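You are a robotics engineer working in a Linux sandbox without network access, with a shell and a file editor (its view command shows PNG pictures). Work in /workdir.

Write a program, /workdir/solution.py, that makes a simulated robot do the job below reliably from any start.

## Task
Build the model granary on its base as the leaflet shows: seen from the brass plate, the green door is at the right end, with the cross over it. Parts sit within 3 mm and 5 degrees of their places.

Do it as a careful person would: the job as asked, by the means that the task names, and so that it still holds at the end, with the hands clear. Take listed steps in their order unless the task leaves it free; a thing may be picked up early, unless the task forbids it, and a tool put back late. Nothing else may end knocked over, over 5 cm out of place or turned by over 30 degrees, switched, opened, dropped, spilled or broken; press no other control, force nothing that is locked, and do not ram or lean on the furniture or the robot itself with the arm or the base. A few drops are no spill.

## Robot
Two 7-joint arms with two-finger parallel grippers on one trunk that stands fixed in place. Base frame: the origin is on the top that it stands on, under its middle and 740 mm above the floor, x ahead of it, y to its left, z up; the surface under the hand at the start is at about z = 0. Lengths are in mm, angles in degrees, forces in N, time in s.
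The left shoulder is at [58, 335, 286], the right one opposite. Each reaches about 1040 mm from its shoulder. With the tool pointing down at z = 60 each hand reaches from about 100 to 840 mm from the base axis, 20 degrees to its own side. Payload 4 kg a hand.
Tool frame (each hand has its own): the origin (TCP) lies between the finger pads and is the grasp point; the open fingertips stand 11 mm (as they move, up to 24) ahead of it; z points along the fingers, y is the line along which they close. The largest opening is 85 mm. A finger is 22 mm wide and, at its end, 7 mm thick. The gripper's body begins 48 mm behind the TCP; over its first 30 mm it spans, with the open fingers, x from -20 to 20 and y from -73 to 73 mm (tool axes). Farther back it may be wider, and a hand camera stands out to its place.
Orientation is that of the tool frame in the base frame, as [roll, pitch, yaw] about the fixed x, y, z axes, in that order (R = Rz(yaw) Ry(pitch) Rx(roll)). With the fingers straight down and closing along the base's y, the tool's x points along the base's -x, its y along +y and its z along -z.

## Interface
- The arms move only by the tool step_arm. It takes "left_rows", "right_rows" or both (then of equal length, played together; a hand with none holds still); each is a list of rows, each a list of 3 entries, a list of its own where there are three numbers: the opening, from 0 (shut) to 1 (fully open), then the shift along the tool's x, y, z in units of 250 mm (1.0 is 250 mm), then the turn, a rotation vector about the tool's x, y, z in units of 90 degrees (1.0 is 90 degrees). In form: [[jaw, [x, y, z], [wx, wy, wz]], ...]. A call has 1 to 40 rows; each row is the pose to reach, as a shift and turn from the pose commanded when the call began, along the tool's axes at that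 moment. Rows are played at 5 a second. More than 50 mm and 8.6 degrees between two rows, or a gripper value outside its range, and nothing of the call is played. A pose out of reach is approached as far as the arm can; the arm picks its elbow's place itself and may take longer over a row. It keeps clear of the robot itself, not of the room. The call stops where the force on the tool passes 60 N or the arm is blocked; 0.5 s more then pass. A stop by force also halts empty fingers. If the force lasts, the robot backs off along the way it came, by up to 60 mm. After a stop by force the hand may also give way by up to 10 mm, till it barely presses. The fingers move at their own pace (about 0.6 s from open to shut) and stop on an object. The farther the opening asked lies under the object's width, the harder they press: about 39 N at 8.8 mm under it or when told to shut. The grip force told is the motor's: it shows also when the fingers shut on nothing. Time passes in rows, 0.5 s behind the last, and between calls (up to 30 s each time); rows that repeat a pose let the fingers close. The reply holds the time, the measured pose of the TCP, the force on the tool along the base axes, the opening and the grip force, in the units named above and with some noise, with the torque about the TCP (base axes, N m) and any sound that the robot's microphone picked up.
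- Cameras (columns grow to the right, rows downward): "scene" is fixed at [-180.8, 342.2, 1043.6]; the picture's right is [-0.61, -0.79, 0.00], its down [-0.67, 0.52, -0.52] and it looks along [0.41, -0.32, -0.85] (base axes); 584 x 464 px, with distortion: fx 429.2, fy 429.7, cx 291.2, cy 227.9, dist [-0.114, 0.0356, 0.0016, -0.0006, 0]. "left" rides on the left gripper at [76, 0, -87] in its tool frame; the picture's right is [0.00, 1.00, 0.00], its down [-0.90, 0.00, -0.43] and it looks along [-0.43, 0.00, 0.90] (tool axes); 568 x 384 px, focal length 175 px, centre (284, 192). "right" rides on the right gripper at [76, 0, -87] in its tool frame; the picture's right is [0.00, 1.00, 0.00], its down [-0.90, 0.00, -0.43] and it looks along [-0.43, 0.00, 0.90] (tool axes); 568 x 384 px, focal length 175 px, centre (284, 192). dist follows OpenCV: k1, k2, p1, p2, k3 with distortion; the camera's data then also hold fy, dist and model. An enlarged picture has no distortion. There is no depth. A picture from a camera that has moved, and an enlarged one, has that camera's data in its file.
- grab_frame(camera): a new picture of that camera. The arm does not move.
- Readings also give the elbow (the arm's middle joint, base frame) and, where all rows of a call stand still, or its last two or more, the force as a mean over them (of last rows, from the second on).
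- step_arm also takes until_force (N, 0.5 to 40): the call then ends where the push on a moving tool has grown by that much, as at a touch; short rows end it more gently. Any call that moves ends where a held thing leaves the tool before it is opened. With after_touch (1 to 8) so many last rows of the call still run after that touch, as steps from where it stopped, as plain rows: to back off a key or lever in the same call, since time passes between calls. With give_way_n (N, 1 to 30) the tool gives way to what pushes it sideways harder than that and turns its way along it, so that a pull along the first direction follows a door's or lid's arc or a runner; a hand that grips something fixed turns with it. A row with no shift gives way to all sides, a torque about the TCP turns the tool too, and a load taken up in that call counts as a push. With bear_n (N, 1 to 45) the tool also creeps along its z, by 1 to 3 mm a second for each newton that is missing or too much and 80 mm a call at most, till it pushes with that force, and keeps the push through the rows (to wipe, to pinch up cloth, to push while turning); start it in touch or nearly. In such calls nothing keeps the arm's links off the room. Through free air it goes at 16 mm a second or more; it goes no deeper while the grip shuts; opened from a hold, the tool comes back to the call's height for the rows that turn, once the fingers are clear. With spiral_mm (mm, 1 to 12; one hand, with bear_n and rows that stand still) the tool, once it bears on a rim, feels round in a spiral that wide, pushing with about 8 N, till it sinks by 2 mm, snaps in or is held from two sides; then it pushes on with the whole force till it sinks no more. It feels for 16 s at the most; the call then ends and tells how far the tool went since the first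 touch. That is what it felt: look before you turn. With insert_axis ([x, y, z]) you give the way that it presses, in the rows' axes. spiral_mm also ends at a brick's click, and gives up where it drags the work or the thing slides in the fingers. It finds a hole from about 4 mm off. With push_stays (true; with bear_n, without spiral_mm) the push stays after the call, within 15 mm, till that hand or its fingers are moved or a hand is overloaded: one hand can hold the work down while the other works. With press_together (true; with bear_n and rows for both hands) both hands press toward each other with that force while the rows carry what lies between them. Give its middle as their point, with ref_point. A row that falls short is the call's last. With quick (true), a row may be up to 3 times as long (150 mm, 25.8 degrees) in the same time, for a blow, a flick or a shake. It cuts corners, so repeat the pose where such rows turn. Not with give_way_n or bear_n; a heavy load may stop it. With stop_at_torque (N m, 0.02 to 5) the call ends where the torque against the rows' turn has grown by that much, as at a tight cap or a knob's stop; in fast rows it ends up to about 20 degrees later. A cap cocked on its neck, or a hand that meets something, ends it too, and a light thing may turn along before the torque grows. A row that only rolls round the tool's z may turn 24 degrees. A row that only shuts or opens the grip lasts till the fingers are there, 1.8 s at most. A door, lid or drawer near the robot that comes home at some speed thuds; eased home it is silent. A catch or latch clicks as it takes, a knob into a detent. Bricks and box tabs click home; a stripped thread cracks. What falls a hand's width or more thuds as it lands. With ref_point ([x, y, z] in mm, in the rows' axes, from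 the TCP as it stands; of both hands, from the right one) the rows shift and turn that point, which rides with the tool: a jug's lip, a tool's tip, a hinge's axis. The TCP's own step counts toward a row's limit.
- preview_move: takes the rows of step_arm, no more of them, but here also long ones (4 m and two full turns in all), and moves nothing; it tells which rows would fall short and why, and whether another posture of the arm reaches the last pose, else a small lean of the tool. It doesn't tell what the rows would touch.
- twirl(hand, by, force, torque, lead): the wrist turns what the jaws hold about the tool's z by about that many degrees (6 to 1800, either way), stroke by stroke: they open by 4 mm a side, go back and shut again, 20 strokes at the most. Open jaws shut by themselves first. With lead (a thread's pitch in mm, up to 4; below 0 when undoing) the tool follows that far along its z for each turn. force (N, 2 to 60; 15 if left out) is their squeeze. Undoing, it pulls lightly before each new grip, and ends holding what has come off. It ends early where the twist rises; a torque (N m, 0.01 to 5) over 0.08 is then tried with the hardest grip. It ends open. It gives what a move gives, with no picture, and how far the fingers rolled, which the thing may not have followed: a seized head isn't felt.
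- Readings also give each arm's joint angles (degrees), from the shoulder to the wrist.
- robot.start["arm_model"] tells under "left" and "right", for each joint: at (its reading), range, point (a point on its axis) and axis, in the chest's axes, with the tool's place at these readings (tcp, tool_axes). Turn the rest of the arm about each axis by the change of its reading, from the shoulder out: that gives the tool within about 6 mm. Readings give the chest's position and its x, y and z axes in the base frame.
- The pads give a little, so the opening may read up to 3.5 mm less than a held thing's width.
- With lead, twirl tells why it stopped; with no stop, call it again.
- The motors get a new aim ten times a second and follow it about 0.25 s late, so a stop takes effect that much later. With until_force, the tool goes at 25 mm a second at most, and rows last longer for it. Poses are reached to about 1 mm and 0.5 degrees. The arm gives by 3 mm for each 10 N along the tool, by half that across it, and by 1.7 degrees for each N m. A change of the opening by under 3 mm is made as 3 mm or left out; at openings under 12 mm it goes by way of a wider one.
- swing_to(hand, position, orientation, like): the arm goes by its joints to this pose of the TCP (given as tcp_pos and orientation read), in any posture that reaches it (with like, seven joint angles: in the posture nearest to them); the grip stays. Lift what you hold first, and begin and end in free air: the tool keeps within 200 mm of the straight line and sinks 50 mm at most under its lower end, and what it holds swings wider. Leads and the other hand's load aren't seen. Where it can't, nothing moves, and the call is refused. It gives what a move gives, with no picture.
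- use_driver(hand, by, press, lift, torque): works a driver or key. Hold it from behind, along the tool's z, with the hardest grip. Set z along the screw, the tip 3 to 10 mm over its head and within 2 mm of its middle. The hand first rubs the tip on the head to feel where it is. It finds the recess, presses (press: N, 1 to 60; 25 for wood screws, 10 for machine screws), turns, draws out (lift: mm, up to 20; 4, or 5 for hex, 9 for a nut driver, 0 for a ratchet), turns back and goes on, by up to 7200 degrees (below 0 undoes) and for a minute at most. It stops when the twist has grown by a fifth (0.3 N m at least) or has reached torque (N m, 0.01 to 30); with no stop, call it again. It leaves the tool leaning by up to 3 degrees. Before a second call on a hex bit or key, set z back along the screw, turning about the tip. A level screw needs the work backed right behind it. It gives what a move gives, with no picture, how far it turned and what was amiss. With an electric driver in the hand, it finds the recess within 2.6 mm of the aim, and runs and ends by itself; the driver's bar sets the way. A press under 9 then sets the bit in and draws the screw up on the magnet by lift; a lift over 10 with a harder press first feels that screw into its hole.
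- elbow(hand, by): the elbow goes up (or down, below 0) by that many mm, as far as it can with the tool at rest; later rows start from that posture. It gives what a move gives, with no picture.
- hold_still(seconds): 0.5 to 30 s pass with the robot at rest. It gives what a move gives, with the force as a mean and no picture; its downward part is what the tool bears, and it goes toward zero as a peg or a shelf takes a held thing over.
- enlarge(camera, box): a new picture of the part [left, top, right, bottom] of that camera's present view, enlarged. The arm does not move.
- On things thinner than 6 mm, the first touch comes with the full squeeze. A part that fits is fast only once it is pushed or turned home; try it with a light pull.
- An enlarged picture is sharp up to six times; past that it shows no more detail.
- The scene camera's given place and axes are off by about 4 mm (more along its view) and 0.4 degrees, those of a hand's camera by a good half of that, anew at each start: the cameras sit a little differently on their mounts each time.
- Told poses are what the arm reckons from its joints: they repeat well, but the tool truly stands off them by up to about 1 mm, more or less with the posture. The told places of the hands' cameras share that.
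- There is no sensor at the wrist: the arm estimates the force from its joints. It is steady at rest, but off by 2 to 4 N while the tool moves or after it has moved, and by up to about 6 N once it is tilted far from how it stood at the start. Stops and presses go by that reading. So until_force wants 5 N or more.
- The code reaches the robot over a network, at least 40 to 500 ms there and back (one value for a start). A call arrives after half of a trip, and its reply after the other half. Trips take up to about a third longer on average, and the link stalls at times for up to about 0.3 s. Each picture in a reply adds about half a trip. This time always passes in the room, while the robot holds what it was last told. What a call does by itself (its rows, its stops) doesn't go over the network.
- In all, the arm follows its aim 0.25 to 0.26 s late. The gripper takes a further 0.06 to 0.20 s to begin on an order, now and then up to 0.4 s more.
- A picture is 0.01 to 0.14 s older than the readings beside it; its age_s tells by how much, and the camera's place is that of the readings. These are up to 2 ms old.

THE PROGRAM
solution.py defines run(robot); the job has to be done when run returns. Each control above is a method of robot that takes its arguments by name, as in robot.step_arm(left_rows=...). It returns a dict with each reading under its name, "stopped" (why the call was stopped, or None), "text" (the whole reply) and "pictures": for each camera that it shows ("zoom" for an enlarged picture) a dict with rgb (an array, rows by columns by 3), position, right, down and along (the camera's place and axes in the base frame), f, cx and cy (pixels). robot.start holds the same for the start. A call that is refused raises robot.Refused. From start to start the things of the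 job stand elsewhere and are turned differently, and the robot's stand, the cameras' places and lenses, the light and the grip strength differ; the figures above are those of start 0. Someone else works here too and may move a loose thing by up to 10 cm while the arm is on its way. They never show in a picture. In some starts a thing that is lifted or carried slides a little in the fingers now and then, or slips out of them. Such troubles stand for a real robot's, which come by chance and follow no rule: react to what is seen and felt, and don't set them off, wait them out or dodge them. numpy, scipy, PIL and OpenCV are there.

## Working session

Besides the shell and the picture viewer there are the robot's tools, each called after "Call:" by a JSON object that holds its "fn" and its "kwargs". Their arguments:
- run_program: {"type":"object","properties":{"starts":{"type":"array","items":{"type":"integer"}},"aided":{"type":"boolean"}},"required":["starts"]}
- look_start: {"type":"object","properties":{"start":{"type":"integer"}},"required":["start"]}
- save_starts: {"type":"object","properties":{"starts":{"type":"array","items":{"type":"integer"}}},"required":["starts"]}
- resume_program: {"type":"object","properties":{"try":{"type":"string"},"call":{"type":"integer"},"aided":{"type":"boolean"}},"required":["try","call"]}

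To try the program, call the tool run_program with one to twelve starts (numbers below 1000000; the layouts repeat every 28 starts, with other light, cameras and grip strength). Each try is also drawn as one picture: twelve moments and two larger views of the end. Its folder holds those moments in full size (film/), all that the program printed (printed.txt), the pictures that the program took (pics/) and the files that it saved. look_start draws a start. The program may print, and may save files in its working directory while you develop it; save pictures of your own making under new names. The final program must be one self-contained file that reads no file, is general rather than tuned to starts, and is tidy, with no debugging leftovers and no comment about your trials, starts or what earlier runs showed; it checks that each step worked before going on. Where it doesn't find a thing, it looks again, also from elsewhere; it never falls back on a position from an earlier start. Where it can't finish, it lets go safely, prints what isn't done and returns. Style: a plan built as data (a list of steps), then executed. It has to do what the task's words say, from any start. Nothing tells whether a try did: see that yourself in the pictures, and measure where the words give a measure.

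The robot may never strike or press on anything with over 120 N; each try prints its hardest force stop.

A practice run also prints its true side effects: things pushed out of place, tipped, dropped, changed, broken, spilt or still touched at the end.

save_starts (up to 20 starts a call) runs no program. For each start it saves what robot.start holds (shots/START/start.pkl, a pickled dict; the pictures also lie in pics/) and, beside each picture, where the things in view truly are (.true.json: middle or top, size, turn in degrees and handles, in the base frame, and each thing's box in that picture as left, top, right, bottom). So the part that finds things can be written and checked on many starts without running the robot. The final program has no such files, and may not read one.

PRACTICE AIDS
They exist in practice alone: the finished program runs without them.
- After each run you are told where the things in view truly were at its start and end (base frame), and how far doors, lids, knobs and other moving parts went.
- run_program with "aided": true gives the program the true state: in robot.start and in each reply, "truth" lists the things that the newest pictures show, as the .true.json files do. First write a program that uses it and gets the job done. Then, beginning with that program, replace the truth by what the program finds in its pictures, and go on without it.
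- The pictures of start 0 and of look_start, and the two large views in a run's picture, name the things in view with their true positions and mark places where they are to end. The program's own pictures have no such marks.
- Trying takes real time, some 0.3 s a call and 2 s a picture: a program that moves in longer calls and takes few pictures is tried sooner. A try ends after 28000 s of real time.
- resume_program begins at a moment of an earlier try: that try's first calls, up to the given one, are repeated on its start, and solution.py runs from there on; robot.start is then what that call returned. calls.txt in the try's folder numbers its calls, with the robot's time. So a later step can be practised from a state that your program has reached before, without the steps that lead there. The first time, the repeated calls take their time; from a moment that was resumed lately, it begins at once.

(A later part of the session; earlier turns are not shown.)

```bash
cd /workdir; cat src/i_plan.py src/j_steps.py
```

```text
# ---------------------------------------------------------------- choosing arm and grasp

Site = namedtuple("Site", "pose rise")
Stance = namedtuple("Stance", "cost tool exit")
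Leg = namedtuple("Leg", "cost arm grasp pick put site")
IN_HAND = None
HOVER = 22.0
SLIDE_SHIFT, SLIDE_TURN = 40.0, 25.0


def engagement(body, tool, width, exit_):
    """How far the fingers must go in a direction to be clear of a body."""
    return (carry(body.pose, body.shape.corners) @ exit_).max() - (carry(tool, gripper(width)[0].corners) @ exit_).min()


class Planner:
    """Finds the easiest way to bring one thing from where it is to a site."""

    def __init__(self, cell, thing):
        self.cell, self.thing, self.kind = cell, thing, thing.kind
        self.obstacles = {arm: cell.obstacles(arm, thing, *cell.riders(thing)) for arm in cell.arms}
        self.known = {}

    def strains(self, arm, grasps, site):
        """Tool poses for each grasp and each alike turn of the thing at a site, and how awkward they are."""
        tools = site.pose @ self.kind.symmetries @ np.array([grasp.tool for grasp in grasps])[:, None]
        tips = np.array([(own[:, 2, :3] @ gripper(grasp.width)[0].corners.T).min(1) for own, grasp in zip(tools, grasps)])
        clear = tips + tools[..., 2, 3] > 0.9
        flat = tools[clear]
        strain = np.maximum(arm.postures(flat)[0], arm.postures(shift(z=site.rise + HOVER) @ flat)[0])
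        strain += (np.maximum(-arm.side * flat[:, 1, 3] - 40.0, 0.0) / 110.0) ** 2
        for shunned in arm.shunned:
            near = np.linalg.norm(flat[:, :2, 3] - shunned[:2, 3], axis=1) < 70.0
            strain += near * np.where(np.einsum("kij,ij->k", flat[:, :3, :3], shunned[:3, :3]) > 2.9, 50.0, 6.0)
        strains = np.full(clear.shape, np.inf)
        strains[clear] = strain
        return tools, strains

    def tightness(self, arm, tool, width, way):
        """How closely the hand passes other things along a way to a pose: 0 is clear, infinite is blocked."""
        key = (arm, tool.round(2).tobytes(), width, way.round(1).tobytes())
            least = 7.0
            for share in (0.0, 0.2, 0.6, 1.0):
                pose = shift(*share * way) @ tool
                if least >= 1.5:
                    hand = [Body(shape, pose) for shape in (*gripper(width + GAP), gripper(width)[0])]
                    least = self.cell.room(arm, pose, hand, self.obstacles[arm], least)
            self.known[key] = ((7.0 - least) / 2.5) ** 2 if least >= 1.5 else np.inf

    def stance(self, arm, grasp, site, tools, strains, limit=np.inf):
        """The best of the tool poses that one grasp leaves at a site; the hand comes from above, or else along its fingers."""
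        best = Stance(limit, None, None)
        for k in np.argsort(strains):
            exits = [(UP, 0.0), (-tools[k, :3, 2], 3.0)] if site.rise == 0.0 and -0.98 < tools[k, 2, 2] < -0.3 else [(UP, 0.0)]
            for exit_, extra in exits:
                if strains[k] + extra < best.cost:
                    length = max(site.rise, engagement(Body(self.kind.shape, site.pose), tools[k], grasp.width, exit_)) + HOVER
                    cost = strains[k] + extra + self.tightness(arm, tools[k], grasp.width, length * exit_)
                    best = Stance(cost, tools[k], exit_) if cost < best.cost else best
        return best

    def leg(self, start, end, limit=np.inf):
        """The easiest carry from one site to another in a single grasp, if there is one under the limit."""
        if start is IN_HAND:
            arm = next(arm for arm in self.cell.arms if arm.load)
            tools, strains = self.strains(arm, [arm.grasp._replace(tool=inverse(arm.held))], end)
            put = self.stance(arm, arm.grasp, end, tools[0], strains[0], limit)
            return None if put.tool is None else Leg(put.cost, arm, arm.grasp, None, put, end)
        grasps, options, best = self.kind.grasps, [], None
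        for arm in self.cell.arms:
            (picks, pick_strains), (puts, put_strains) = (self.strains(arm, grasps, site) for site in (start, end))
            for k, grasp in enumerate(grasps):
                bound = grasp.cost + pick_strains[k].min() + put_strains[k].min()
                options.append((bound, arm, grasp, (picks[k], pick_strains[k]), (puts[k], put_strains[k])))
        for bound, arm, grasp, picking, putting in sorted(options, key=lambda option: option[0]):
            if bound >= limit:
                break
            pick = self.stance(arm, grasp, start, *picking, limit - grasp.cost - putting[1].min())
            if pick.tool is not None:
                put = self.stance(arm, grasp, end, *putting, limit - grasp.cost - pick.cost)
                if put.tool is not None:
                    limit = grasp.cost + pick.cost + put.cost
                    best = Leg(limit, arm, grasp, pick, put, end)
        return best

    def free_sites(self, near, rest):
        """Places on open table where the thing can rest in a given way, the nearest to a point first."""
        points = self.cell.spots(25.0)
        points = points[np.argsort(np.linalg.norm(points - near, axis=1))]
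        corners = carry(rest, self.kind.shape.corners)
        middle = (corners.min(0) + corners.max(0)) / 2 * [1, 1, 0]
        span = np.abs(corners - middle)[:, :2].max() + 35.0
        cloud = np.vstack([obstacles.cloud for obstacles in self.obstacles.values()])
        points = points[self.cell.on_table(points, span) & (cKDTree(cloud[cloud[:, 2] < 130.0, :2]).query(points[:, :2])[0] > span)]
        yaws = np.arange(0.0, 360.0 / len(self.kind.symmetries), 30.0) if rest[2, 2] > 0.99 else np.arange(0.0, 360.0, 45.0)
        while len(points):
            yield from (Site(shift(*points[0]) @ turn(z=yaw) @ shift(*-middle) @ rest, 0.0) for yaw in yaws)
            points = points[np.linalg.norm(points - points[0], axis=1) > 70.0]

    def way(self, start, end):
        """The first leg of the easiest way to a site: straight there, or to a place from which it goes on in a new grasp."""
        best = self.leg(start, end)
        if best is None and start is not IN_HAND and self.leg(start, start) is None:
            return None
        limit = best.cost - self.kind.regrasp if best else np.inf
        near = (self.thing.pose[:3, 3] + end.pose[:3, 3]) / 2
        for rest in self.kind.rests[:1 if self.thing.pose[2, 2] > 0.9 else 2]:
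            for site in itertools.islice(self.free_sites(near, rest), 60 if limit > 0.0 else 0):
                onward = self.leg(site, end, limit)
                if onward is None and best is None and rest[2, 2] < 0.9:
                    onward = self.leg(site, Site(shift(*site.pose[:2, 3]) @ turn(z=bearing(site.pose[:, 1])) @ self.kind.rests[0], 0.0))
                first = onward and self.leg(start, site, limit - onward.cost)
                if first:
                    best, limit = first._replace(cost=first.cost + onward.cost + self.kind.regrasp), first.cost + onward.cost - 0.5
        return best

    def slide(self, pose):
        """The easiest way to slide the thing over the table to a pose, if nothing is in its way."""
        start, skin, best = Site(self.thing.pose, 0.0), self.kind.shape.skin(5.0), None
        gaps = [clearance(carry(one, skin), self.obstacles[self.cell.arms[0]].bodies, 8.0) for one in [start.pose] + between(start.pose, pose, 10.0)]
        if min(gaps) < gaps[0] - 1.0 or not self.cell.on_table(carry(pose, skin)).all():
            return None
        for arm in self.cell.arms:
            (picks, pick_strains), (puts, put_strains) = (self.strains(arm, self.kind.grasps, site) for site in (start, Site(pose, 0.0)))
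            for k, end in np.argwhere(np.isfinite(pick_strains + put_strains)):
                grasp = self.kind.grasps[k]
                limit = (best.cost if best else np.inf) - grasp.cost
                pick = self.stance(arm, grasp, start, picks[k, [end]], pick_strains[k, [end]], limit)
                put = self.stance(arm, grasp, Site(pose, 0.0), puts[k, [end]], put_strains[k, [end]], limit - pick.cost)
                if pick.tool is not None and put.tool is not None:
                    best = Leg(grasp.cost + pick.cost + put.cost, arm, grasp, pick, put, Site(pose, 0.0))
        return best

    def shunt(self, end):
        """A short slide of a rack, well within what leaves it in its place, after which its parts can be brought to a site."""
        cell, rack = self.cell, self.thing
        planners, now = [Planner(cell, rider) for rider in cell.riders(rack)], rack.pose

        def site_after(rider, pose):
            return Site(pose @ inverse(now) @ rider.pose, RACK_DEPTH)

        def promise(pose):
            return sum(min((np.array([grasp.cost for grasp in one.kind.grasps]) + one.strains(arm, one.kind.grasps, end)[1].min(1)
                            + one.strains(arm, one.kind.grasps, site_after(one.thing, pose))[1].min(1)).min() for arm in cell.arms)
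                       for one in planners)

        moves = itertools.product((0.5, 1.0), range(0, 360, 30), (-1.0, -0.5, 0.0, 0.5, 1.0))
        poses = [nudge(rack.home, np.array([*carry(turn(z=heading), [far * SLIDE_SHIFT, 0, 0]), 0, 0, spin * SLIDE_TURN])) for far, heading, spin in moves]
        for hope, pose in sorted(((promise(pose), pose) for pose in poses), key=lambda pair: pair[0]):
            leg = self.slide(pose) if np.isfinite(hope) else None
            if leg:
                cell.relocate(rack, pose)
                legs = [Planner(cell, rider).leg(Site(rider.pose, RACK_DEPTH), end) for rider in cell.riders(rack)]
                cell.relocate(rack, now)
                if all(legs):
                    return leg
        return None


# ---------------------------------------------------------------- the plan

# Bring a part of some kind to its place in the base's frame.  It slides down into that over the last `rise`
# millimetres, guided by the parts of the steps that are named under `on`.
Put = namedtuple("Put", "name kind place rise on")

# Shift the first of a group of built parts, and the others with it, unless it is `within` so much of its place.
Centre = namedtuple("Centre", "name group within")

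PLAN = [
    *(Put(f"pillar {k}", PILLAR, shift(x, y, 12.0), 10.0, ["base"]) for k, (x, y) in enumerate(SOCKETS, 1)),
    *(Put(f"capstone {k}", CAPSTONE, shift(x, y, 68.0), 21.0, [f"pillar {k}"]) for k, (x, y) in enumerate(SOCKETS, 1)),
    Put("floor", FLOOR, shift(z=79.0), 10.0, ["base"]),
    Put("door gable", DOOR_GABLE, shift(ENDS[0], 0, 91.0), 10.0, ["floor"]),
    Put("plain gable", PLAIN_GABLE, shift(ENDS[1], 0, 91.0) @ turn(z=180), 10.0, ["floor"]),
    Put("front wall", WALL, shift(0, -37.8, 91.0), 73.5, ["door gable", "plain gable"]),
    Put("back wall", WALL, shift(0, 37.8, 91.0), 73.5, ["door gable", "plain gable"]),
    Centre("centring the floor", ["floor", "door gable", "plain gable", "front wall", "back wall"], 1.4),
    Put("roof", ROOF, shift(z=150.0), 36.0, ["door gable", "plain gable"]),
    Put("cross", CROSS, shift(ENDS[0], 0, 197.0), 10.0, ["roof"]),
    Put("pinnacle", PINNACLE, shift(ENDS[1], 0, 197.0), 10.0, ["roof"]),
    Centre("centring the roof", ["roof", "cross", "pinnacle"], 1.9),
]
```

```bash
cd /workdir; cat src/k_build.py
```

```text
# ---------------------------------------------------------------- carrying out the plan

ATTEMPTS = 6
PLAIN_SIGHT = 0.4
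TOUCH = 7.0


def surroundings(body, margin):
    """The corners of a box round a body."""
    corners = body.shape.corners
    return carry(body.pose, box(*zip(corners.min(0) - margin, corners.max(0) + margin)))


def nearest_alike(kind, pose, other):
    """Of the turns of a pose that look alike, the one nearest to another pose."""
    return min(pose @ kind.symmetries, key=lambda alike: apart(alike, other)[1])


class Builder:
    """Does the steps, and tries again where one fails."""

    def __init__(self, robot):
        self.cell = Cell(robot)
        self.built = {}

    def prepare(self):
        by_arm = self.cell.first_survey()
        self.cell.take_stock(by_arm)
        self.cell.orient(sum(by_arm.values(), []))
        self.built["base"], = self.cell.of_kind(BASE)

    def frame(self, things):
        """The base's pose as some built things tell it."""
        planned, seen = (np.vstack([carry(getattr(thing, key), thing.shape.corners) for thing in things]) for key in ("place", "pose"))
        spreads = [(points - points.mean(0)) @ [1, 1j, 0] for points in (planned, seen)]
        return shift(*seen.mean(0)) @ turn(z=np.angle(np.vdot(*spreads), deg=True)) @ shift(*-planned.mean(0))

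    def site(self, step):
        """Where a step's part belongs, going by the parts that guide it."""
        return Site(self.frame([self.built[name] for name in step.on]) @ step.place, step.rise)

    def measure(self, thing, views, wide, fine):
        """Correct a thing's pose from the views."""
        found = fit(thing.body, views, self.cell.bodies(thing, *(arm.load for arm in self.cell.arms)), freedom(wide), freedom(fine))
        if found.support < PLAIN_SIGHT or found.count < 12:
            raise Lost(thing)
        self.cell.relocate(thing, found.pose)

    def measure_load(self, arm):
        """Correct how the held part sits in the fingers: it may well have slid down, but it seldom turns."""
        part, body = arm.load, Body(arm.load.shape, arm.pose @ arm.held)
        view = arm.photograph(surroundings(body, 6.0))
        view.screens = view.screens[:2]
        slide = np.r_[unit(UP - arm.pose[2, 1] * arm.pose[:3, 1]), 0.0, 0.0, 0.0][:, None]
        found = fit(body, [view], [], np.hstack([8 * slide, freedom((2.5, 0.7, 1, 0, 0, 0), arm.pose)]),
                    np.hstack([2 * slide, freedom((0.5, 0.5, 0.3, 0.5, 0.15, 0.5), arm.pose)]))
        for wide in ((3, 1, 3, 2, 6, 2), (9, 1.5, 9, 3, 20, 3)):
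            turned = fit(body, [view], [], freedom(wide, arm.pose), freedom((2, 0.5, 2, 1, 3, 1), arm.pose))
            if turned.support > found.support + (0.2 if found.support >= PLAIN_SIGHT else 0.1):
                found = turned
        if found.support < PLAIN_SIGHT:
            raise Trouble(f"the {part.kind.name} does not sit in the fingers as it should")
        arm.held, part.pose = inverse(arm.pose) @ found.pose, found.pose
        return view

    def vantage(self, arm, hover, things, region):
        """A pose beside the hover from which the camera sees most of the things' edges within a region."""
        obstacles, best = self.cell.obstacles(arm), (0.0, hover)
        low, high = region.min(0), region.max(0)
        distances = (50.0, 130.0) if (high - low).max() > 200.0 else (50.0,)
        for distance, heading, lift in itertools.product(distances, range(0, 360, 45), (15.0, 50.0)):
            pose = shift(*carry(turn(z=heading), [distance, 0.0, lift])) @ hover
            view, seen = arm.view_from(pose), 0.0
            for thing in things:
                points, stretch = edge_points(thing.body, view, self.cell.bodies(thing, arm.load), 5.0)
                inside = ((points > low) & (points < high)).all(1)
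                seen += (np.linalg.norm(stretch, axis=1) / np.linalg.norm(points - view.eye, axis=1))[inside].sum()
            seen /= 1.0 + arm.postures([pose])[0][0]
            if seen > best[0] and self.cell.room(arm, pose, view.screens, obstacles, 14.0) >= 14.0:
                best = seen, pose
        return best[1]

    def approach(self, arm, tool, way, things, region):
        """Go to the start of a way to a pose by a second point of view; returns the pictures of a region from both."""
        hover, views = shift(*way) @ tool, []
        try:
            self.cell.travel(arm, self.vantage(arm, hover, things, region), hover, tool)
            views.append(arm.photograph(region))
        except Lost:
            raise
        except Trouble:
            arm.shunned = arm.shunned[:-1]
        self.cell.travel(arm, hover, tool)
        return views + [arm.photograph(region)]

    def descend(self, arm, tool, step):
        """Go straight to a pose by feel; returns how far short of it a touch ended the move."""
        return apart(arm.pose, tool)[0] if arm.move(tool, step, until_force=TOUCH) else 0.0

    def feel_for_hole(self, arm):
        """Bear lightly on the rim, and let the part find its hole."""
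        arm.follow([arm.aim] * 2, bear_n=8.0, spiral_mm=2.5, insert_axis=(-UP @ arm.aim[:3, :3]).tolist())

    def take_hold(self, part, leg):
        """Measure a thing and shut the fingers on it."""
        arm, planned = leg.arm, part.pose
        depth = engagement(part.body, leg.pick.tool, leg.grasp.width, leg.pick.exit)
        arm.set_jaw(leg.grasp.width + GAP)
        views = self.approach(arm, leg.pick.tool, (depth + HOVER) * leg.pick.exit, [part], surroundings(part.body, 18.0))
        if part.pose[2, 2] > 0.98:
            self.measure(part, views, (5, 5, 2, 0, 0, 15 if part.kind.small else 3), (3, 3, 1.5, 0, 0, 5))
        else:
            self.measure(part, views, (5, 5, 3, 10, 10, 10), (3, 3, 1.5, 5, 5, 5))
        part.pose = nearest_alike(part.kind, part.pose, planned)
        self.shut_on(part, leg, part.pose @ inverse(planned) @ leg.pick.tool)

    def shut_on(self, part, leg, tool):
        """Bring the open fingers round a thing by feel, shut them, and see by the opening that they have it."""
        arm, width, exit_ = leg.arm, leg.grasp.width, leg.pick.exit
        depth = engagement(part.body, tool, width, exit_)
        arm.home_in(shift(*(depth + 6.0) * exit_) @ tool, 15.0)
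        if self.descend(arm, tool, 5.0) > 2.0:
            arm.move(shift(*(depth + HOVER) * exit_) @ tool, 15.0)
            arm.shunned.append(tool)
            raise Lost(part, "is not clear for the fingers")
        missed = offset(tool, arm.pose)[:3]
        arm.set_jaw(width - 10.0)
        if abs(arm.width - width) > 4.0:
            arm.set_jaw(max(width, arm.width) + GAP)
            arm.move(shift(*(depth + HOVER) * exit_) @ tool, 15.0)
            raise Lost(part)
        arm.load, arm.grasp = part, leg.grasp
        arm.held = inverse(shift(*missed - (missed @ tool[:3, 1]) * tool[:3, 1]) @ tool) @ part.pose

    def pick(self, part, leg):
        arm = leg.arm
        self.take_hold(part, leg)
        part.carrier = None
        arm.move(shift(z=max(part.sunk, 8.0)) @ arm.aim, 4.0)
        part.sunk = 0.0
        arm.move(shift(*(HOVER if leg.pick.exit is UP else 2 * HOVER) * leg.pick.exit) @ arm.aim, 12.0)
        view = self.measure_load(arm)
        if part.kind is PINNACLE:
            self.tell_tenon(arm, view)

    def slide(self, rack, leg):
        """Slide a rack a little nearer."""
        arm = leg.arm
        self.take_hold(rack, leg)
        arm.load = None
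        goal = shift(z=0.5) @ nudge(rack.pose, offset(rack.pose, leg.site.pose) * [1, 1, 0, 0, 0, 1]) @ inverse(arm.held)
        move = offset(arm.aim, goal)
        arm.follow([nudge(arm.aim, move * share) for share in np.linspace(0.0, 1.0, 20)], until_force=20.0)
        self.cell.relocate(rack, nudge(rack.pose, offset(rack.pose, arm.pose @ arm.held) * [1, 1, 0, 0, 0, 1]))
        self.release(arm, rack, leg.put.exit)
        self.measure(rack, [arm.photograph(surroundings(rack.body, 20.0))], (8, 8, 0, 0, 0, 6), (3, 3, 0, 0, 0, 3))

    def tell_tenon(self, arm, view):
        """The pinnacle looks the same from four sides but for its tenon: see which way that stands out against the table."""
        part = arm.load
        masks = [view.silhouette([Body(part.shape, part.pose @ turn(z=yaw))]) for yaw in (0.0, 90.0)]
        votes = [(50.0 - paints(view)[..., 0])[ndimage.binary_erosion(one & ~other)].sum() for one, other in (masks, masks[::-1])]
        if votes[1] > votes[0]:
            arm.held = arm.held @ turn(z=90.0)
            part.pose = arm.pose @ arm.held

    def release(self, arm, thing, exit_=UP):
        """Let go, and draw the fingers clear."""
        arm.load = None
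        arm.set_jaw(arm.grasp.width + GAP)
        arm.move(shift(*(engagement(thing.body, arm.aim, arm.width, exit_) + HOVER) * exit_) @ arm.aim, 12.0)

    def set_down(self, leg):
        arm, part = leg.arm, leg.arm.load
        self.cell.travel(arm, shift(*HOVER * (leg.put.exit + 0.3 * UP)) @ leg.put.tool, leg.put.tool)
        self.measure_load(arm)
        tool = nearest_alike(part.kind, leg.site.pose, part.pose) @ inverse(arm.held)
        arm.move(shift(z=6.0) @ tool, 10.0)
        self.descend(arm, shift(z=-1.0) @ tool, 1.2)
        self.release(arm, part, leg.put.exit)

    def goes_in(self, arm, target, height, step):
        """Lower the held part by feel to a height over its place; tells whether it got there, or nearly."""
        part = arm.load
        if self.descend(arm, shift(z=height) @ target @ inverse(arm.held), step) or height > 0.0:
            self.measure_load(arm)
        error = offset(shift(z=height) @ target, part.pose)
        return error[2] < 6.0 and np.linalg.norm(error[3:5]) < 3.5

    def seat(self, leg, step):
        """Measure the held part beside its place, and lower it in."""
        arm, part, guides = leg.arm, leg.arm.load, [self.built[name] for name in step.on]
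        region = surroundings(Body(part.shape, leg.site.pose), 28.0)
        if not part.kind.small:
            region = np.vstack([region] + [surroundings(guide.body, 5.0) for guide in guides])
        views = self.approach(arm, leg.put.tool, (step.rise + HOVER) * UP, guides, region)
        for guide in guides:
            self.measure(guide, views, (5, 5, 3, 0, 0, 2), (3, 3, 2, 0, 0, 1))
        self.measure_load(arm)
        target = nearest_alike(part.kind, self.site(step).pose, part.pose)
        arm.home_in(shift(z=step.rise + 3.0) @ target @ inverse(arm.held))
        entered = self.goes_in(arm, target, max(step.rise - 14.0, -0.3), 1.2)
        if not entered and part.refusals >= 2 and part.kind.small:
            self.feel_for_hole(arm)
            entered = self.goes_in(arm, nudge(target, offset(target, part.pose) * [1, 1, 0, 0, 0, 0]), -0.3, 1.2)
        elif entered and step.rise > 14.0:
            entered = self.goes_in(arm, target, -0.3, 2.5)
        if not entered:
            arm.move(shift(z=step.rise + HOVER + target[2, 3] - part.pose[2, 3]) @ arm.aim, 8.0)
            part.refusals += 1
            if part.kind is PINNACLE and part.refusals % 2 == 0:
                arm.held = arm.held @ turn(z=90.0)
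            raise Trouble(f"the {part.kind.name} does not go in")
        part.sunk = step.rise + 2.0
        self.release(arm, part)
        self.check(arm, part, step)

    def two_views(self, arm, things, region):
        """Pictures of a region from where the hand is, and from beside there."""
        views = [arm.photograph(region)]
        if self.cell.follow_route(arm, self.vantage(arm, arm.aim, things, region), []):
            views.append(arm.photograph(region))
        return views

    def check(self, arm, part, step):
        """See that a part sits in its place, and count it as built."""
        views = self.two_views(arm, [part], surroundings(part.body, 15.0))
        self.measure(part, views, (3, 3, 3, 3, 3, 3), (2, 2, 1, 1, 1, 2))
        target = self.site(step).pose
        part.pose = nearest_alike(part.kind, part.pose, target)
        error = offset(target, part.pose)
        if np.linalg.norm(error[:2]) > 4.0 or abs(error[2]) > 3.0 or np.linalg.norm(error[3:5]) > 4.0:
            raise Trouble(f"the {part.kind.name} sits askew")
        part.place, part.carrier = step.place, self.built["base"]
        self.built[step.name] = part

    def centre(self, step):
        """Take up the play of a built part: shift it, with what stands on it, until it is true over the base."""
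        base, group = self.built["base"], [self.built[name] for name in step.group]
        part = group[0]
        region = np.vstack([surroundings(thing.body, 5.0) for thing in (base, *group)])
        for _ in range(3):
            planned = part.pose
            leg = Planner(self.cell, part).leg(Site(planned, 0.0), Site(planned, 0.0))
            if leg is None:
                raise Trouble(f"the {part.kind.name} is out of reach")
            arm = leg.arm
            arm.set_jaw(leg.grasp.width + GAP)
            views = self.approach(arm, leg.pick.tool, 90.0 * leg.pick.exit, [part, base], region)
            for thing in (base, part):
                self.measure(thing, views, (4, 4, 2, 0, 0, 1), (2, 2, 1, 0, 0, 0.7))
            true = base.pose @ part.place
            if np.linalg.norm(carry(part.pose - true, part.shape.corners)[:, :2], axis=1).max() < step.within:
                return
            self.shut_on(part, leg, part.pose @ inverse(planned) @ leg.pick.tool)
            move = nudge(part.pose, offset(part.pose, true) * [1, 1, 0, 0, 0, 1]) @ inverse(part.pose)
            arm.load = None
            arm.move(move @ arm.aim, 0.8, until_force=10.0)
            for thing in group:
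                thing.pose = move @ thing.pose
            self.release(arm, part, leg.pick.exit)

    def choose(self, step):
        """What to move next for a step, and how: the part in a hand, or the nearest loose one, or else its rack."""
        site = self.site(step)
        held = [arm.load for arm in self.cell.arms if arm.load]
        loose = [thing for thing in self.cell.of_kind(step.kind) if thing.place is None]
        for part in held or sorted(loose, key=lambda thing: apart(thing.pose, site.pose)[0]):
            leg = Planner(self.cell, part).way(IN_HAND if held else Site(part.pose, part.sunk), site)
            if leg:
                return part, leg
        for rack in {part.carrier for part in loose if part.carrier}:
            rack.home = rack.pose if rack.home is None else rack.home
            leg = Planner(self.cell, rack).shunt(site)
            if leg:
                return rack, leg
        raise Trouble(f"no {step.kind.name} can be brought to its place")

    def attempt(self, step):
        for _ in range(8):
            part, leg = self.choose(step)
            if part.kind.cargo:
                self.slide(part, leg)
            elif leg.arm.load is None:
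                self.pick(part, leg)
            elif leg.site.rise == 0.0:
                self.set_down(leg)
            else:
                return self.seat(leg, step)
        raise Trouble(f"the {step.kind.name} gets no nearer to its place")

    def recover(self, thing):
        """Find a thing again after it slipped or was moved."""
        for arm in self.cell.arms:
            if not (arm.load or self.cell.at_rest(arm)):
                arm.set_jaw(arm.width + GAP)
                arm.move(shift(z=40.0) @ arm.aim, 12.0)
        self.cell.search(thing.carrier or thing)

    def do(self, step):
        lost = None
        for _ in range(ATTEMPTS):
            try:
                if lost:
                    thing, lost = lost, None
                    self.recover(thing)
                return self.attempt(step) if isinstance(step, Put) else self.centre(step)
            except Trouble as trouble:
                print(f"{step.name}: {trouble}")
                lost = getattr(trouble, "thing", None)
        raise Trouble(f"{step.name} is not in place")


    def withdraw(self):
        """Put down whatever a hand still holds, and take both hands clear."""
        for arm in sorted(self.cell.arms, key=lambda arm: arm.load is None):
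            with contextlib.suppress(Trouble):
                if arm.load:
                    self.put_aside(arm)
            with contextlib.suppress(Trouble):
                self.cell.park(arm)

    def put_aside(self, arm):
        """Set the held part on the open table."""
        planner = Planner(self.cell, arm.load)
        for rest in arm.load.kind.rests:
            for site in itertools.islice(planner.free_sites(arm.aim[:3, 3], rest), 200):
                leg = planner.leg(IN_HAND, site)
                if leg:
                    return self.set_down(leg)
        raise Trouble(f"there is no place for the {arm.load.kind.name}")


def run(robot):
    builder, steps = Builder(robot), list(PLAN)
    try:
        builder.prepare()
        while steps:
            builder.do(steps[0])
            steps.pop(0)
    except (Trouble, robot.Refused) as trouble:
        print(f"Stopped: {trouble}.  Not done: {', '.join(step.name for step in steps)}.")
    else:
        print("The granary is built.")
    builder.withdraw()
```

```bash
cd /workdir; cat devlog.py e10.py; echo ------; cat rs.py; echo ------; cat sim.py; echo -----; cat fake.py; echo ----; cat mklay.py; echo ----; cat build.sh ed.py lg.sh emb.py
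```

```text
# ---- dev only
import pickle, time, sys, os, traceback, base64, zlib
np.set_printoptions(precision=2, suppress=True, linewidth=200)
KINDS = {k.name: k for k in list(globals().values()) if isinstance(k, Kind)}
SHAPES = {id(k.shape): k.name for k in KINDS.values()}
ARMS, CALLS, NOW, SAVE, TRUTH = [], [0], [0.0], [True], []
_print, SUMMARY = print, []
def log(*a):
    with open('log.txt', 'a') as f: _print('[%d %.0fs]' % (CALLS[0], NOW[0]), *a, file=f)
def print(*a):
    log('PRINT', *a); SUMMARY.append('%d:' % CALLS[0] + ' '.join(map(str, a)).replace('the ', '')[:60])
class Spy:
    def __init__(s, r):
        s.r, s.start, s.Refused = r, r.start, r.Refused
    def __getattr__(s, n):
        def call(**k):
            CALLS[0] += 1
            rep = getattr(s.r, n)(**k)
            NOW[0] = rep.get('time', NOW[0])
            if rep.get('stopped') or 'sound' in rep.get('text', ''):
                log('  ', n, 'STOP', (rep.get('stopped') or '')[:110], [l for l in rep['text'].split('\n') if 'sound' in l])
            if k.get('bear_n'): log('   BEAR', {a: b for a, b in rep.items() if not a.startswith(('left_', 'right_', 'chest')) and a not in ('text', 'pictures', 'truth', 'time')})
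            if n == 'preview_move' and any('short' in a for a in rep): log('   preview', rep['text'][:260].replace('\n', ' | '))
            with open('replies.txt', 'a') as f: _print('#%d' % CALLS[0], n, {a: (len(b) if a.endswith('rows') else b) for a, b in k.items()}, rep.get('text'), file=f)
            s.last = rep
            for t in rep.get('truth') or ():
                if 'centre' in t: TRUTH.append((CALLS[0], t))
            return rep
        return call
def viewdict(v):
    return dict(jpg=cv2.imencode('.png', v.rgb)[1], pose=v.told, focus=v.focus, centre=v.centre, mount=inverse(v.told) @ v.pose, tint=v.tint, **getattr(v, 'extra', {}))
_enlarge = Arm.enlarge
def enlarge(self, box_):
    before = self.pose
    v = _enlarge(self, box_)
    v.extra = dict(hand=self.name, tool=self.pose, width=self.width, arms=[(a.pose, a.elbow, a.width) for a in ARMS], n=CALLS[0],
                   load=self.load and (self.load.kind.name, self.held), before=before)
    if SAVE[0]:
        os.makedirs('views', exist_ok=True); pickle.dump(viewdict(v), open('views/%04d.pkl' % CALLS[0], 'wb'))
    return v
Arm.enlarge = enlarge
_init = Arm.__init__
def init(self, *a):
    _init(self, *a); ARMS.append(self)
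Arm.__init__ = init
FITS = []
_fit = fit
def fit(body, views, others, wide, fine):
    f = _fit(body, views, others, wide, fine)
    if len(views) <= 3 and sys._getframe(1).f_code.co_name not in ('recognise', 'review'):
        FITS.append(dict(kind=SHAPES.get(id(body.shape)), prior=body.pose, pose=f.pose, views=[v.extra['n'] for v in views], wide=wide, fine=fine, support=f.support,
                         others=[(SHAPES[id(b.shape)], b.pose) for b in others if id(b.shape) in SHAPES], who=sys._getframe(1).f_code.co_name, screens=[len(v.screens) for v in views]))
        log('   fit#%d' % (len(FITS) - 1), FITS[-1]['who'], FITS[-1]['kind'], 'moved', offset(body.pose, f.pose), 'su %.2f n %d' % (f.support, f.count))
        pickle.dump(FITS, open('fits.pkl', 'wb'))
    return f
def wrap_method(cls, name, before=None, after=None):
    old = getattr(cls, name)
    def new(self, *a, **k):
        if before: before(self, *a, **k)
        r = old(self, *a, **k)
        if after: after(self, r, *a, **k)
        return r
    setattr(cls, name, new)
def tilt_of(p): return np.degrees(np.arccos(np.clip(-p[2, 2], -1, 1)))
wrap_method(Builder, 'take_hold', lambda s, part, leg: log(' pick', part.kind.name, part.pose[:3, 3], leg.arm.name, 'cost %.1f tilt %.0f width %.1f' % (leg.cost, tilt_of(leg.pick.tool), leg.grasp.width), 'exit', leg.pick.exit, 'to', leg.site.pose[:3, 3]))
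wrap_method(Builder, 'descend', None, lambda s, r, arm, tool, step: log('   descend short %.1f' % r, 'err', offset(tool, arm.pose), 'F', arm.force))
wrap_method(Arm, 'set_jaw', None, lambda s, r, w: log('   jaw %.1f -> %.1f %.0fN' % (w, s.width, s.squeeze), 'F', s.force) if s.squeeze > 5 else None)
wrap_method(Builder, 'check', None, lambda s, r, arm, part, step: log(' placed', step.name, 'off', offset(s.site(step).pose, part.pose), 'in base', (inverse(s.built['base'].pose) @ part.pose)[:3, 3]))
wrap_method(Arm, 'home_in', None, lambda s, r, goal, *a: log('   home_in err', offset(goal, s.pose)))
wrap_method(Arm, 'watch_load', lambda s, stopped: log('   SLIP', s.load.kind.name, 'at', (s.pose @ s.held)[:3, 3], 'width %.1f' % s.width) if s.load and (s.width < s.grasp.width - 4 or 'left the tool' in (stopped or '')) else None)
wrap_method(Cell, 'search', lambda s, t: log(' search', t.kind.name, t.pose[:3, 3]), lambda s, r, t: log(' found', t.kind.name, t.pose[:3, 3], 'up', t.pose[:3, 2], 'lost', [t.kind.name for t in s.things if t.lost]))
wrap_method(Builder, 'attempt', lambda s, step: (keep(s, step.name), log('STEP', step.name)))
wrap_method(Builder, 'recover', lambda s, thing: keep(s, 'recover'))
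def snapshot(b):
    T = b.cell.things
    ix = lambda t: None if t is None else T.index(t)
    return dict(calls=CALLS[0], things=[(t.kind.name, t.pose, t.place, ix(t.carrier)) for t in T], lost=[t.lost for t in T], more=[{k: v for k, v in t.__dict__.items() if k not in ('kind', 'shape', 'carrier')} for t in T], built={n: ix(t) for n, t in b.built.items()},
                cell={k: getattr(b.cell, k) for k in ('corners', 'bounds')}, rests=[b.cell.rests[a] for a in b.cell.arms],
                arms=[dict({k: v for k, v in a.__dict__.items() if k not in ('robot', 'column', 'load', 'grasp')}, load=ix(a.load), grasp=a.grasp and tuple(a.grasp)) for a in b.cell.arms])
def restore(robot, start, S):
    robot.start = start
    b = Builder(robot); c = b.cell
    c.things = [Thing(KINDS[n], p) for n, p, _, _ in S['things']]
    for t, (_, _, place, k) in zip(c.things, S['things']): t.place, t.carrier = place, None if k is None else c.things[k]
    [setattr(t, 'lost', l) or setattr(t, 'sunk', 12.0 * bool(t.carrier)) for t, l in zip(c.things, S['lost'])]; [t.__dict__.update(d) for t, d in zip(c.things, S.get('more', ()))]; b.built = {n: c.things[k] for n, k in S['built'].items()}
    c.__dict__.update(S['cell']); c.rests = dict(zip(c.arms, S['rests']))
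    for a, d in zip(c.arms, S['arms']):
        a.__dict__.update(d); a.load = None if d['load'] is None else c.things[d['load']]; a.grasp = d['grasp'] and Grasp(*d['grasp'])
    CALLS[0] = S['calls']
    return b
def keep(b, name):
    if name == 'end': pickle.dump(TRUTH, open('truth.pkl', 'wb'))
    os.makedirs('states', exist_ok=True); pickle.dump(snapshot(b), open('states/%04d_%s.pkl' % (CALLS[0], name.replace(' ', '_')), 'wb'))
wrap_method(Builder, 'centre', lambda s, step: (keep(s, step.name), log('STEP', step.name)), lambda s, r, step: log(' centred', [offset(s.built['base'].pose @ s.built[n].place, s.built[n].pose) for n in step.group[:1]]))
wrap_method(Arm, 'untwist', lambda s: log('   untwist', s.name, s.joints.round()), lambda s, r: log('        ->', s.joints.round()))
_run = run
def run(robot):
    robot=Spy(robot); pickle.dump(robot.start,open('start.pkl','wb')); B=[]
    wrap_method(Builder,'prepare',lambda b: B.append(b),lambda b,r: log('missing',[t.kind.name for t in b.cell.things if t.lost],[offset(np.eye(4),a.mount) for a in b.cell.arms]))
    try: _run(robot)
    except Exception: print('CRASH'); log(traceback.format_exc())
    keep(B[0],'end'); _print('built',len(B[0].built)-1,'t %.0f'%NOW[0],' | '.join(SUMMARY)[-500:])
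------
"offline: restore a saved state with the fake robot"
import sys,glob,pickle
src=open('/workdir/core.py').read()+open('/workdir/devlog.py').read()
exec(compile(src,'core+devlog','exec'))
log=lambda *a: None
import fake
SAVE[0]=False
def state(run,which=-1):
    run=sorted(glob.glob('/workdir/runs/'+run))[-1]
    f=sorted(glob.glob(run+'/states/*.pkl'))[which] if isinstance(which,int) else sorted(glob.glob(run+'/states/*%s*.pkl'%which))[0]
    r=fake.Fake(0); st=pickle.load(open(run+'/start.pkl','rb')); r.state=dict(st)
    b=restore(r,st,pickle.load(open(f,'rb'))); r.cell=b.cell
    for a in b.cell.arms:
        r.state[a.name+'_tcp_pos']=a.pose[:3,3]; r.state[a.name+'_orientation']=Rotation.from_matrix(a.pose[:3,:3]).as_euler('xyz',degrees=True)
    return b
def views_of(run,b,lo,hi):
    run=sorted(glob.glob('/workdir/runs/'+run))[-1]; c=b.cell; W={a:[] for a in c.arms}
    old=[(a.pose,a.elbow,a.width) for a in c.arms]
    for f in sorted(glob.glob(run+'/views/*.pkl')):
        if lo<=int(f[-8:-4])<=hi:
            d=pickle.load(open(f,'rb')); P=d['pose']; arm=[a for a in c.arms if a.name==d['hand']][0]
            v=View(dict(rgb=cv2.imdecode(d['jpg'],-1),right=P[:3,0],down=P[:3,1],along=P[:3,2],position=P[:3,3],f=d['focus'],cx=d['centre'][0]+.5,cy=d['centre'][1]+.5),arm.mount,[Body(s,d['tool']) for s in gripper(d['width'])])
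            v.tint=arm.tint; v.extra=d; v.name='%d %s'%(d['n'],d['hand'])
            for a,(p,e,w) in zip(c.arms,d['arms']): a.pose,a.elbow,a.width=p,e,w
            W[arm].append(c.screened(v))
    for a,(p,e,w) in zip(c.arms,old): a.pose,a.elbow,a.width=p,e,w
    return W
def crops(V,p,bodies,half=45,sc=3,n=4,images=None):
    import dev; ims=[]
    for k,v in enumerate(V):
        u=v.project(np.array(p,float))
        if v.shows(u,5):
            if images is not None: keep=v.rgb; v.rgb=(np.clip(images[k]@np.array([[0,1,0],[1,0,0],[1,1,0],[1,1,1.]]),0,1)*255).astype(np.uint8)
            im=cv2.copyMakeBorder(dev.draw(v,bodies,sc=sc),half*sc,half*sc,half*sc,half*sc,cv2.BORDER_CONSTANT); x,y=(u*sc).astype(int)
            if images is not None: v.rgb=keep
            im=im[y:y+2*half*sc,x:x+2*half*sc].copy(); cv2.putText(im,v.name,(3,14),0,.5,(255,0,255),1); ims.append(im)
    return ims
print=__import__('builtins').print
------
"offline: the whole plan with a kinematic robot and no vision. sim.py LAYOUT.. ; layouts come from lay/N.pkl"
from rs import *
import rs, dev
def layout(n):
    S=pickle.load(open(f'/workdir/lay/{n}.pkl','rb')); r=fake.Fake(0); r.state=dict(S['start'])
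    b=restore(r,S['start'],S['state']); r.cell=c=b.cell
    for a in c.arms:
        a.lens[:3,:3]=Rotation.from_matrix(a.lens[:3,:3]).as_matrix(); a.aim=a.pose=c.rests[a]; a.joints=np.zeros(7); a.shunned=[]
        r.state[a.name+'_tcp_pos']=a.pose[:3,3]; r.state[a.name+'_orientation']=Rotation.from_matrix(a.pose[:3,:3]).as_euler('xyz',degrees=True); r.state[a.name+'_joint angles']=[0]*7
    return b
OUT=[]
_choose=Builder.choose
class Stop(Exception): pass
def choose(s,st):
    try: return _choose(s,st)
    except Trouble: raise Stop()
Builder.choose=choose
Builder.measure=lambda *a,**k: None
Builder.measure_load=lambda *a,**k: None
Builder.tell_tenon=lambda *a: None
_centre=Builder.centre
Builder.centre=lambda s,st: _centre(s,st._replace(within=-1))
rs.keep=lambda *a: None
rs.print=lambda *a: OUT.append('['+' '.join(map(str,a)).replace('the ','')+']')
def pre(s,part,leg): leg.arm.block=leg.grasp.width; OUT.append('%s:%s%.0f/%.0f'%(part.kind.name[:3],leg.arm.name[0],leg.cost,tilt_of(leg.pick.tool))+'x'*(leg.pick.exit is not UP)+(str(offset(part.pose,leg.site.pose)[[0,1,5]].round()) if part.kind.cargo else '')) if leg.cost>4 or part.kind.cargo or '-v' in sys.argv else None
wrap_method(Builder,'shut_on',lambda s,part,leg,tool: pre(s,part,leg))
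wrap_method(Builder,'release',lambda s,arm,*a: setattr(arm,'block',0))
if __name__=='__main__':
  for n in [a for a in sys.argv[1:] if a[0]!='-']:
    b=layout(n); OUT.clear(); t=time.time()
    for st in PLAN:
        try: b.do(st)
        except (Trouble,Stop) as e:
            OUT.append('FAIL '+st.name); 
            for a in b.cell.arms: a.load=None; a.block=0
            if not isinstance(st,Put): continue
            p=[t for t in b.cell.of_kind(st.kind) if t.place is None][0]; p.carrier=None; p.pose=b.site(st).pose; p.place=st.place; b.built[st.name]=p
    print(n,'%.0fs'%(time.time()-t),' '.join(k for i,k in enumerate(OUT) if i==0 or k!=OUT[i-1]),flush=True)
-----
from dev import *
class Fake:
    "kinematic stand-in for the robot"
    class Refused(Exception): pass
    def __init__(s,start):
        s.start=pickle.load(open(f'/workdir/shots/{start%28}/start.pkl','rb')); s.state=dict(s.start); s.t=0; s.cell=None
    def elbow(s,**k): return dict(s.state,stopped=None)
    def swing_to(s,**k): return dict(s.state,stopped=None)
    def preview_move(s,**k): return {}
    def step_arm(s,**k):
        for arm in s.cell.arms:
            rows=k.get(arm.name+'_rows')
            if rows:
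                for a,b in zip([[0,[0]*3,[0]*3]]+rows,rows):
                    assert np.linalg.norm(np.subtract(a[1],b[1]))*250<50 and np.degrees((Rotation.from_rotvec(np.multiply(a[2],np.pi/2)).inv()*Rotation.from_rotvec(np.multiply(b[2],np.pi/2))).magnitude())<8.6,(a,b)
                j,p,w=rows[-1]; P=arm.aim@shift(*np.multiply(p,250))@turn(*np.multiply(w,90)); s.t+=.2*len(rows)+.7
                n=arm.name; s.state[n+'_tcp_pos']=P[:3,3]; s.state[n+'_orientation']=Rotation.from_matrix(P[:3,:3]).as_euler('xyz',degrees=True)
                s.state[n+'_gripper_width']=max(j*85,getattr(arm,'block',0)); s.state[n+'_elbow']=arm.postures([P])[1][0]
                s.state[n+'_joint angles']=[0,0,0,0,0,0,-arm.side*arm.polar(P)[5]]
        return dict(s.state,stopped=None)
    def enlarge(s,camera,box):
        arm=[a for a in s.cell.arms if a.name==camera][0]; k=568/(box[2]-box[0])
        return {'pictures':{'zoom':dict(zip(("right","down","along","position"),(arm.pose@arm.lens)[:3].T),rgb=np.zeros((384,568,3),np.uint8),f=175.3*k,cx=(284-box[0])*k,cy=(192-box[1])*k)}}
def fakecell(s):
    r=Fake(s); c=Cell(r); r.cell=c; return r,c
----
"collect the first state of each layout into lay/"
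from rs import *
os.makedirs('lay',exist_ok=True)
for d in sorted(glob.glob('runs/*_start*')):
    n=int(d.split('start')[1])%28; f=sorted(glob.glob(d+'/states/*pillar_1.pkl'))
    if f and 'lost' in (S:=pickle.load(open(f[0],'rb'))): pickle.dump(dict(start=pickle.load(open(d+'/start.pkl','rb')),state=S),open(f'lay/{n}.pkl','wb'))
import dev
for n in (7,10,13,22,23,24,26,27):
    if not os.path.exists(f'lay/{n}.pkl'):
        D=pickle.load(open(sorted(glob.glob(f'runs/*_start{n}/survey2.pkl'))[-1],'rb'))
        r=fake.Fake(n); r.start=D['start']; r.state=dict(r.start); b=Builder(r); c=r.cell=b.cell; W={a:[] for a in c.arms}
        for d in D['views']:
            P=d['pose']; v=View(dict(rgb=d['rgb'],right=P[:3,0],down=P[:3,1],along=P[:3,2],position=P[:3,3],f=d['focus'],cx=d['centre'][0]+.5,cy=d['centre'][1]+.5),np.eye(4),[Body(s,d['tool']) for s in gripper(d['width'])])
            for a,(p,e,w) in zip(c.arms,d['arms']): a.pose,a.elbow,a.width=p,e,w
            W[[a for a in c.arms if a.name==d['hand']][0]].append(c.screened(v))
        c.first_survey=lambda: W; b.prepare()
        pickle.dump(dict(start=D['start'],state=snapshot(b)),open(f'lay/{n}.pkl','wb')); print(n,[t.kind.name for t in c.things if t.lost])
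----
#!/bin/sh
cd /workdir; cat src/*.py > core.py
def sub(f,a,b,n=1):
    f=f if '/' in f or f.endswith('.py') else __import__('glob').glob(f'/workdir/src/{f}_*.py')[0]
    s=open(f).read(); assert s.count(a)>=1,(f,a); assert n!=1 or s.count(a)==1,('many',f,a); open(f,'w').write(s.replace(a,b))
def func(f,name,new):
    "replace a def (method or function) by name"
    import re
    f=__import__('glob').glob(f'/workdir/src/{f}_*.py')[0]; L=open(f).read().split('\n')
    i=[k for k,l in enumerate(L) if re.match(r'\s*(def|class) %s[(:]'%name,l)]; assert len(i)==1,(name,i); i=i[0]
    ind=len(L[i])-len(L[i].lstrip()); j=i+1
    while j<len(L) and (not L[j].strip() or len(L[j])-len(L[j].lstrip())>ind): j+=1
    while not L[j-1].strip(): j-=1
    if new is None:
        while j<len(L) and not L[j].strip(): j+=1
    open(f,'w').write('\n'.join(L[:i]+([] if new is None else new.strip('\n').split('\n'))+L[j:]))
#!/bin/sh
# lg.sh RUN from to
awk -v a=$2 -v b=$3 '{n=substr($1,2)+0} n>=a&&n<=b' runs/$1/log.txt | grep -v untwist | grep -v -- '-> \[' | sed 's/  */ /g; s/the force on the tool changed by.*/touch/' | cut -c1-150
import sys,pickle,zlib,base64
print('LAY =',{int(n):base64.b64encode(zlib.compress(pickle.dumps(pickle.load(open(f'/workdir/lay/{n}.pkl','rb'))['state']))) for n in sys.argv[1:]})
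```

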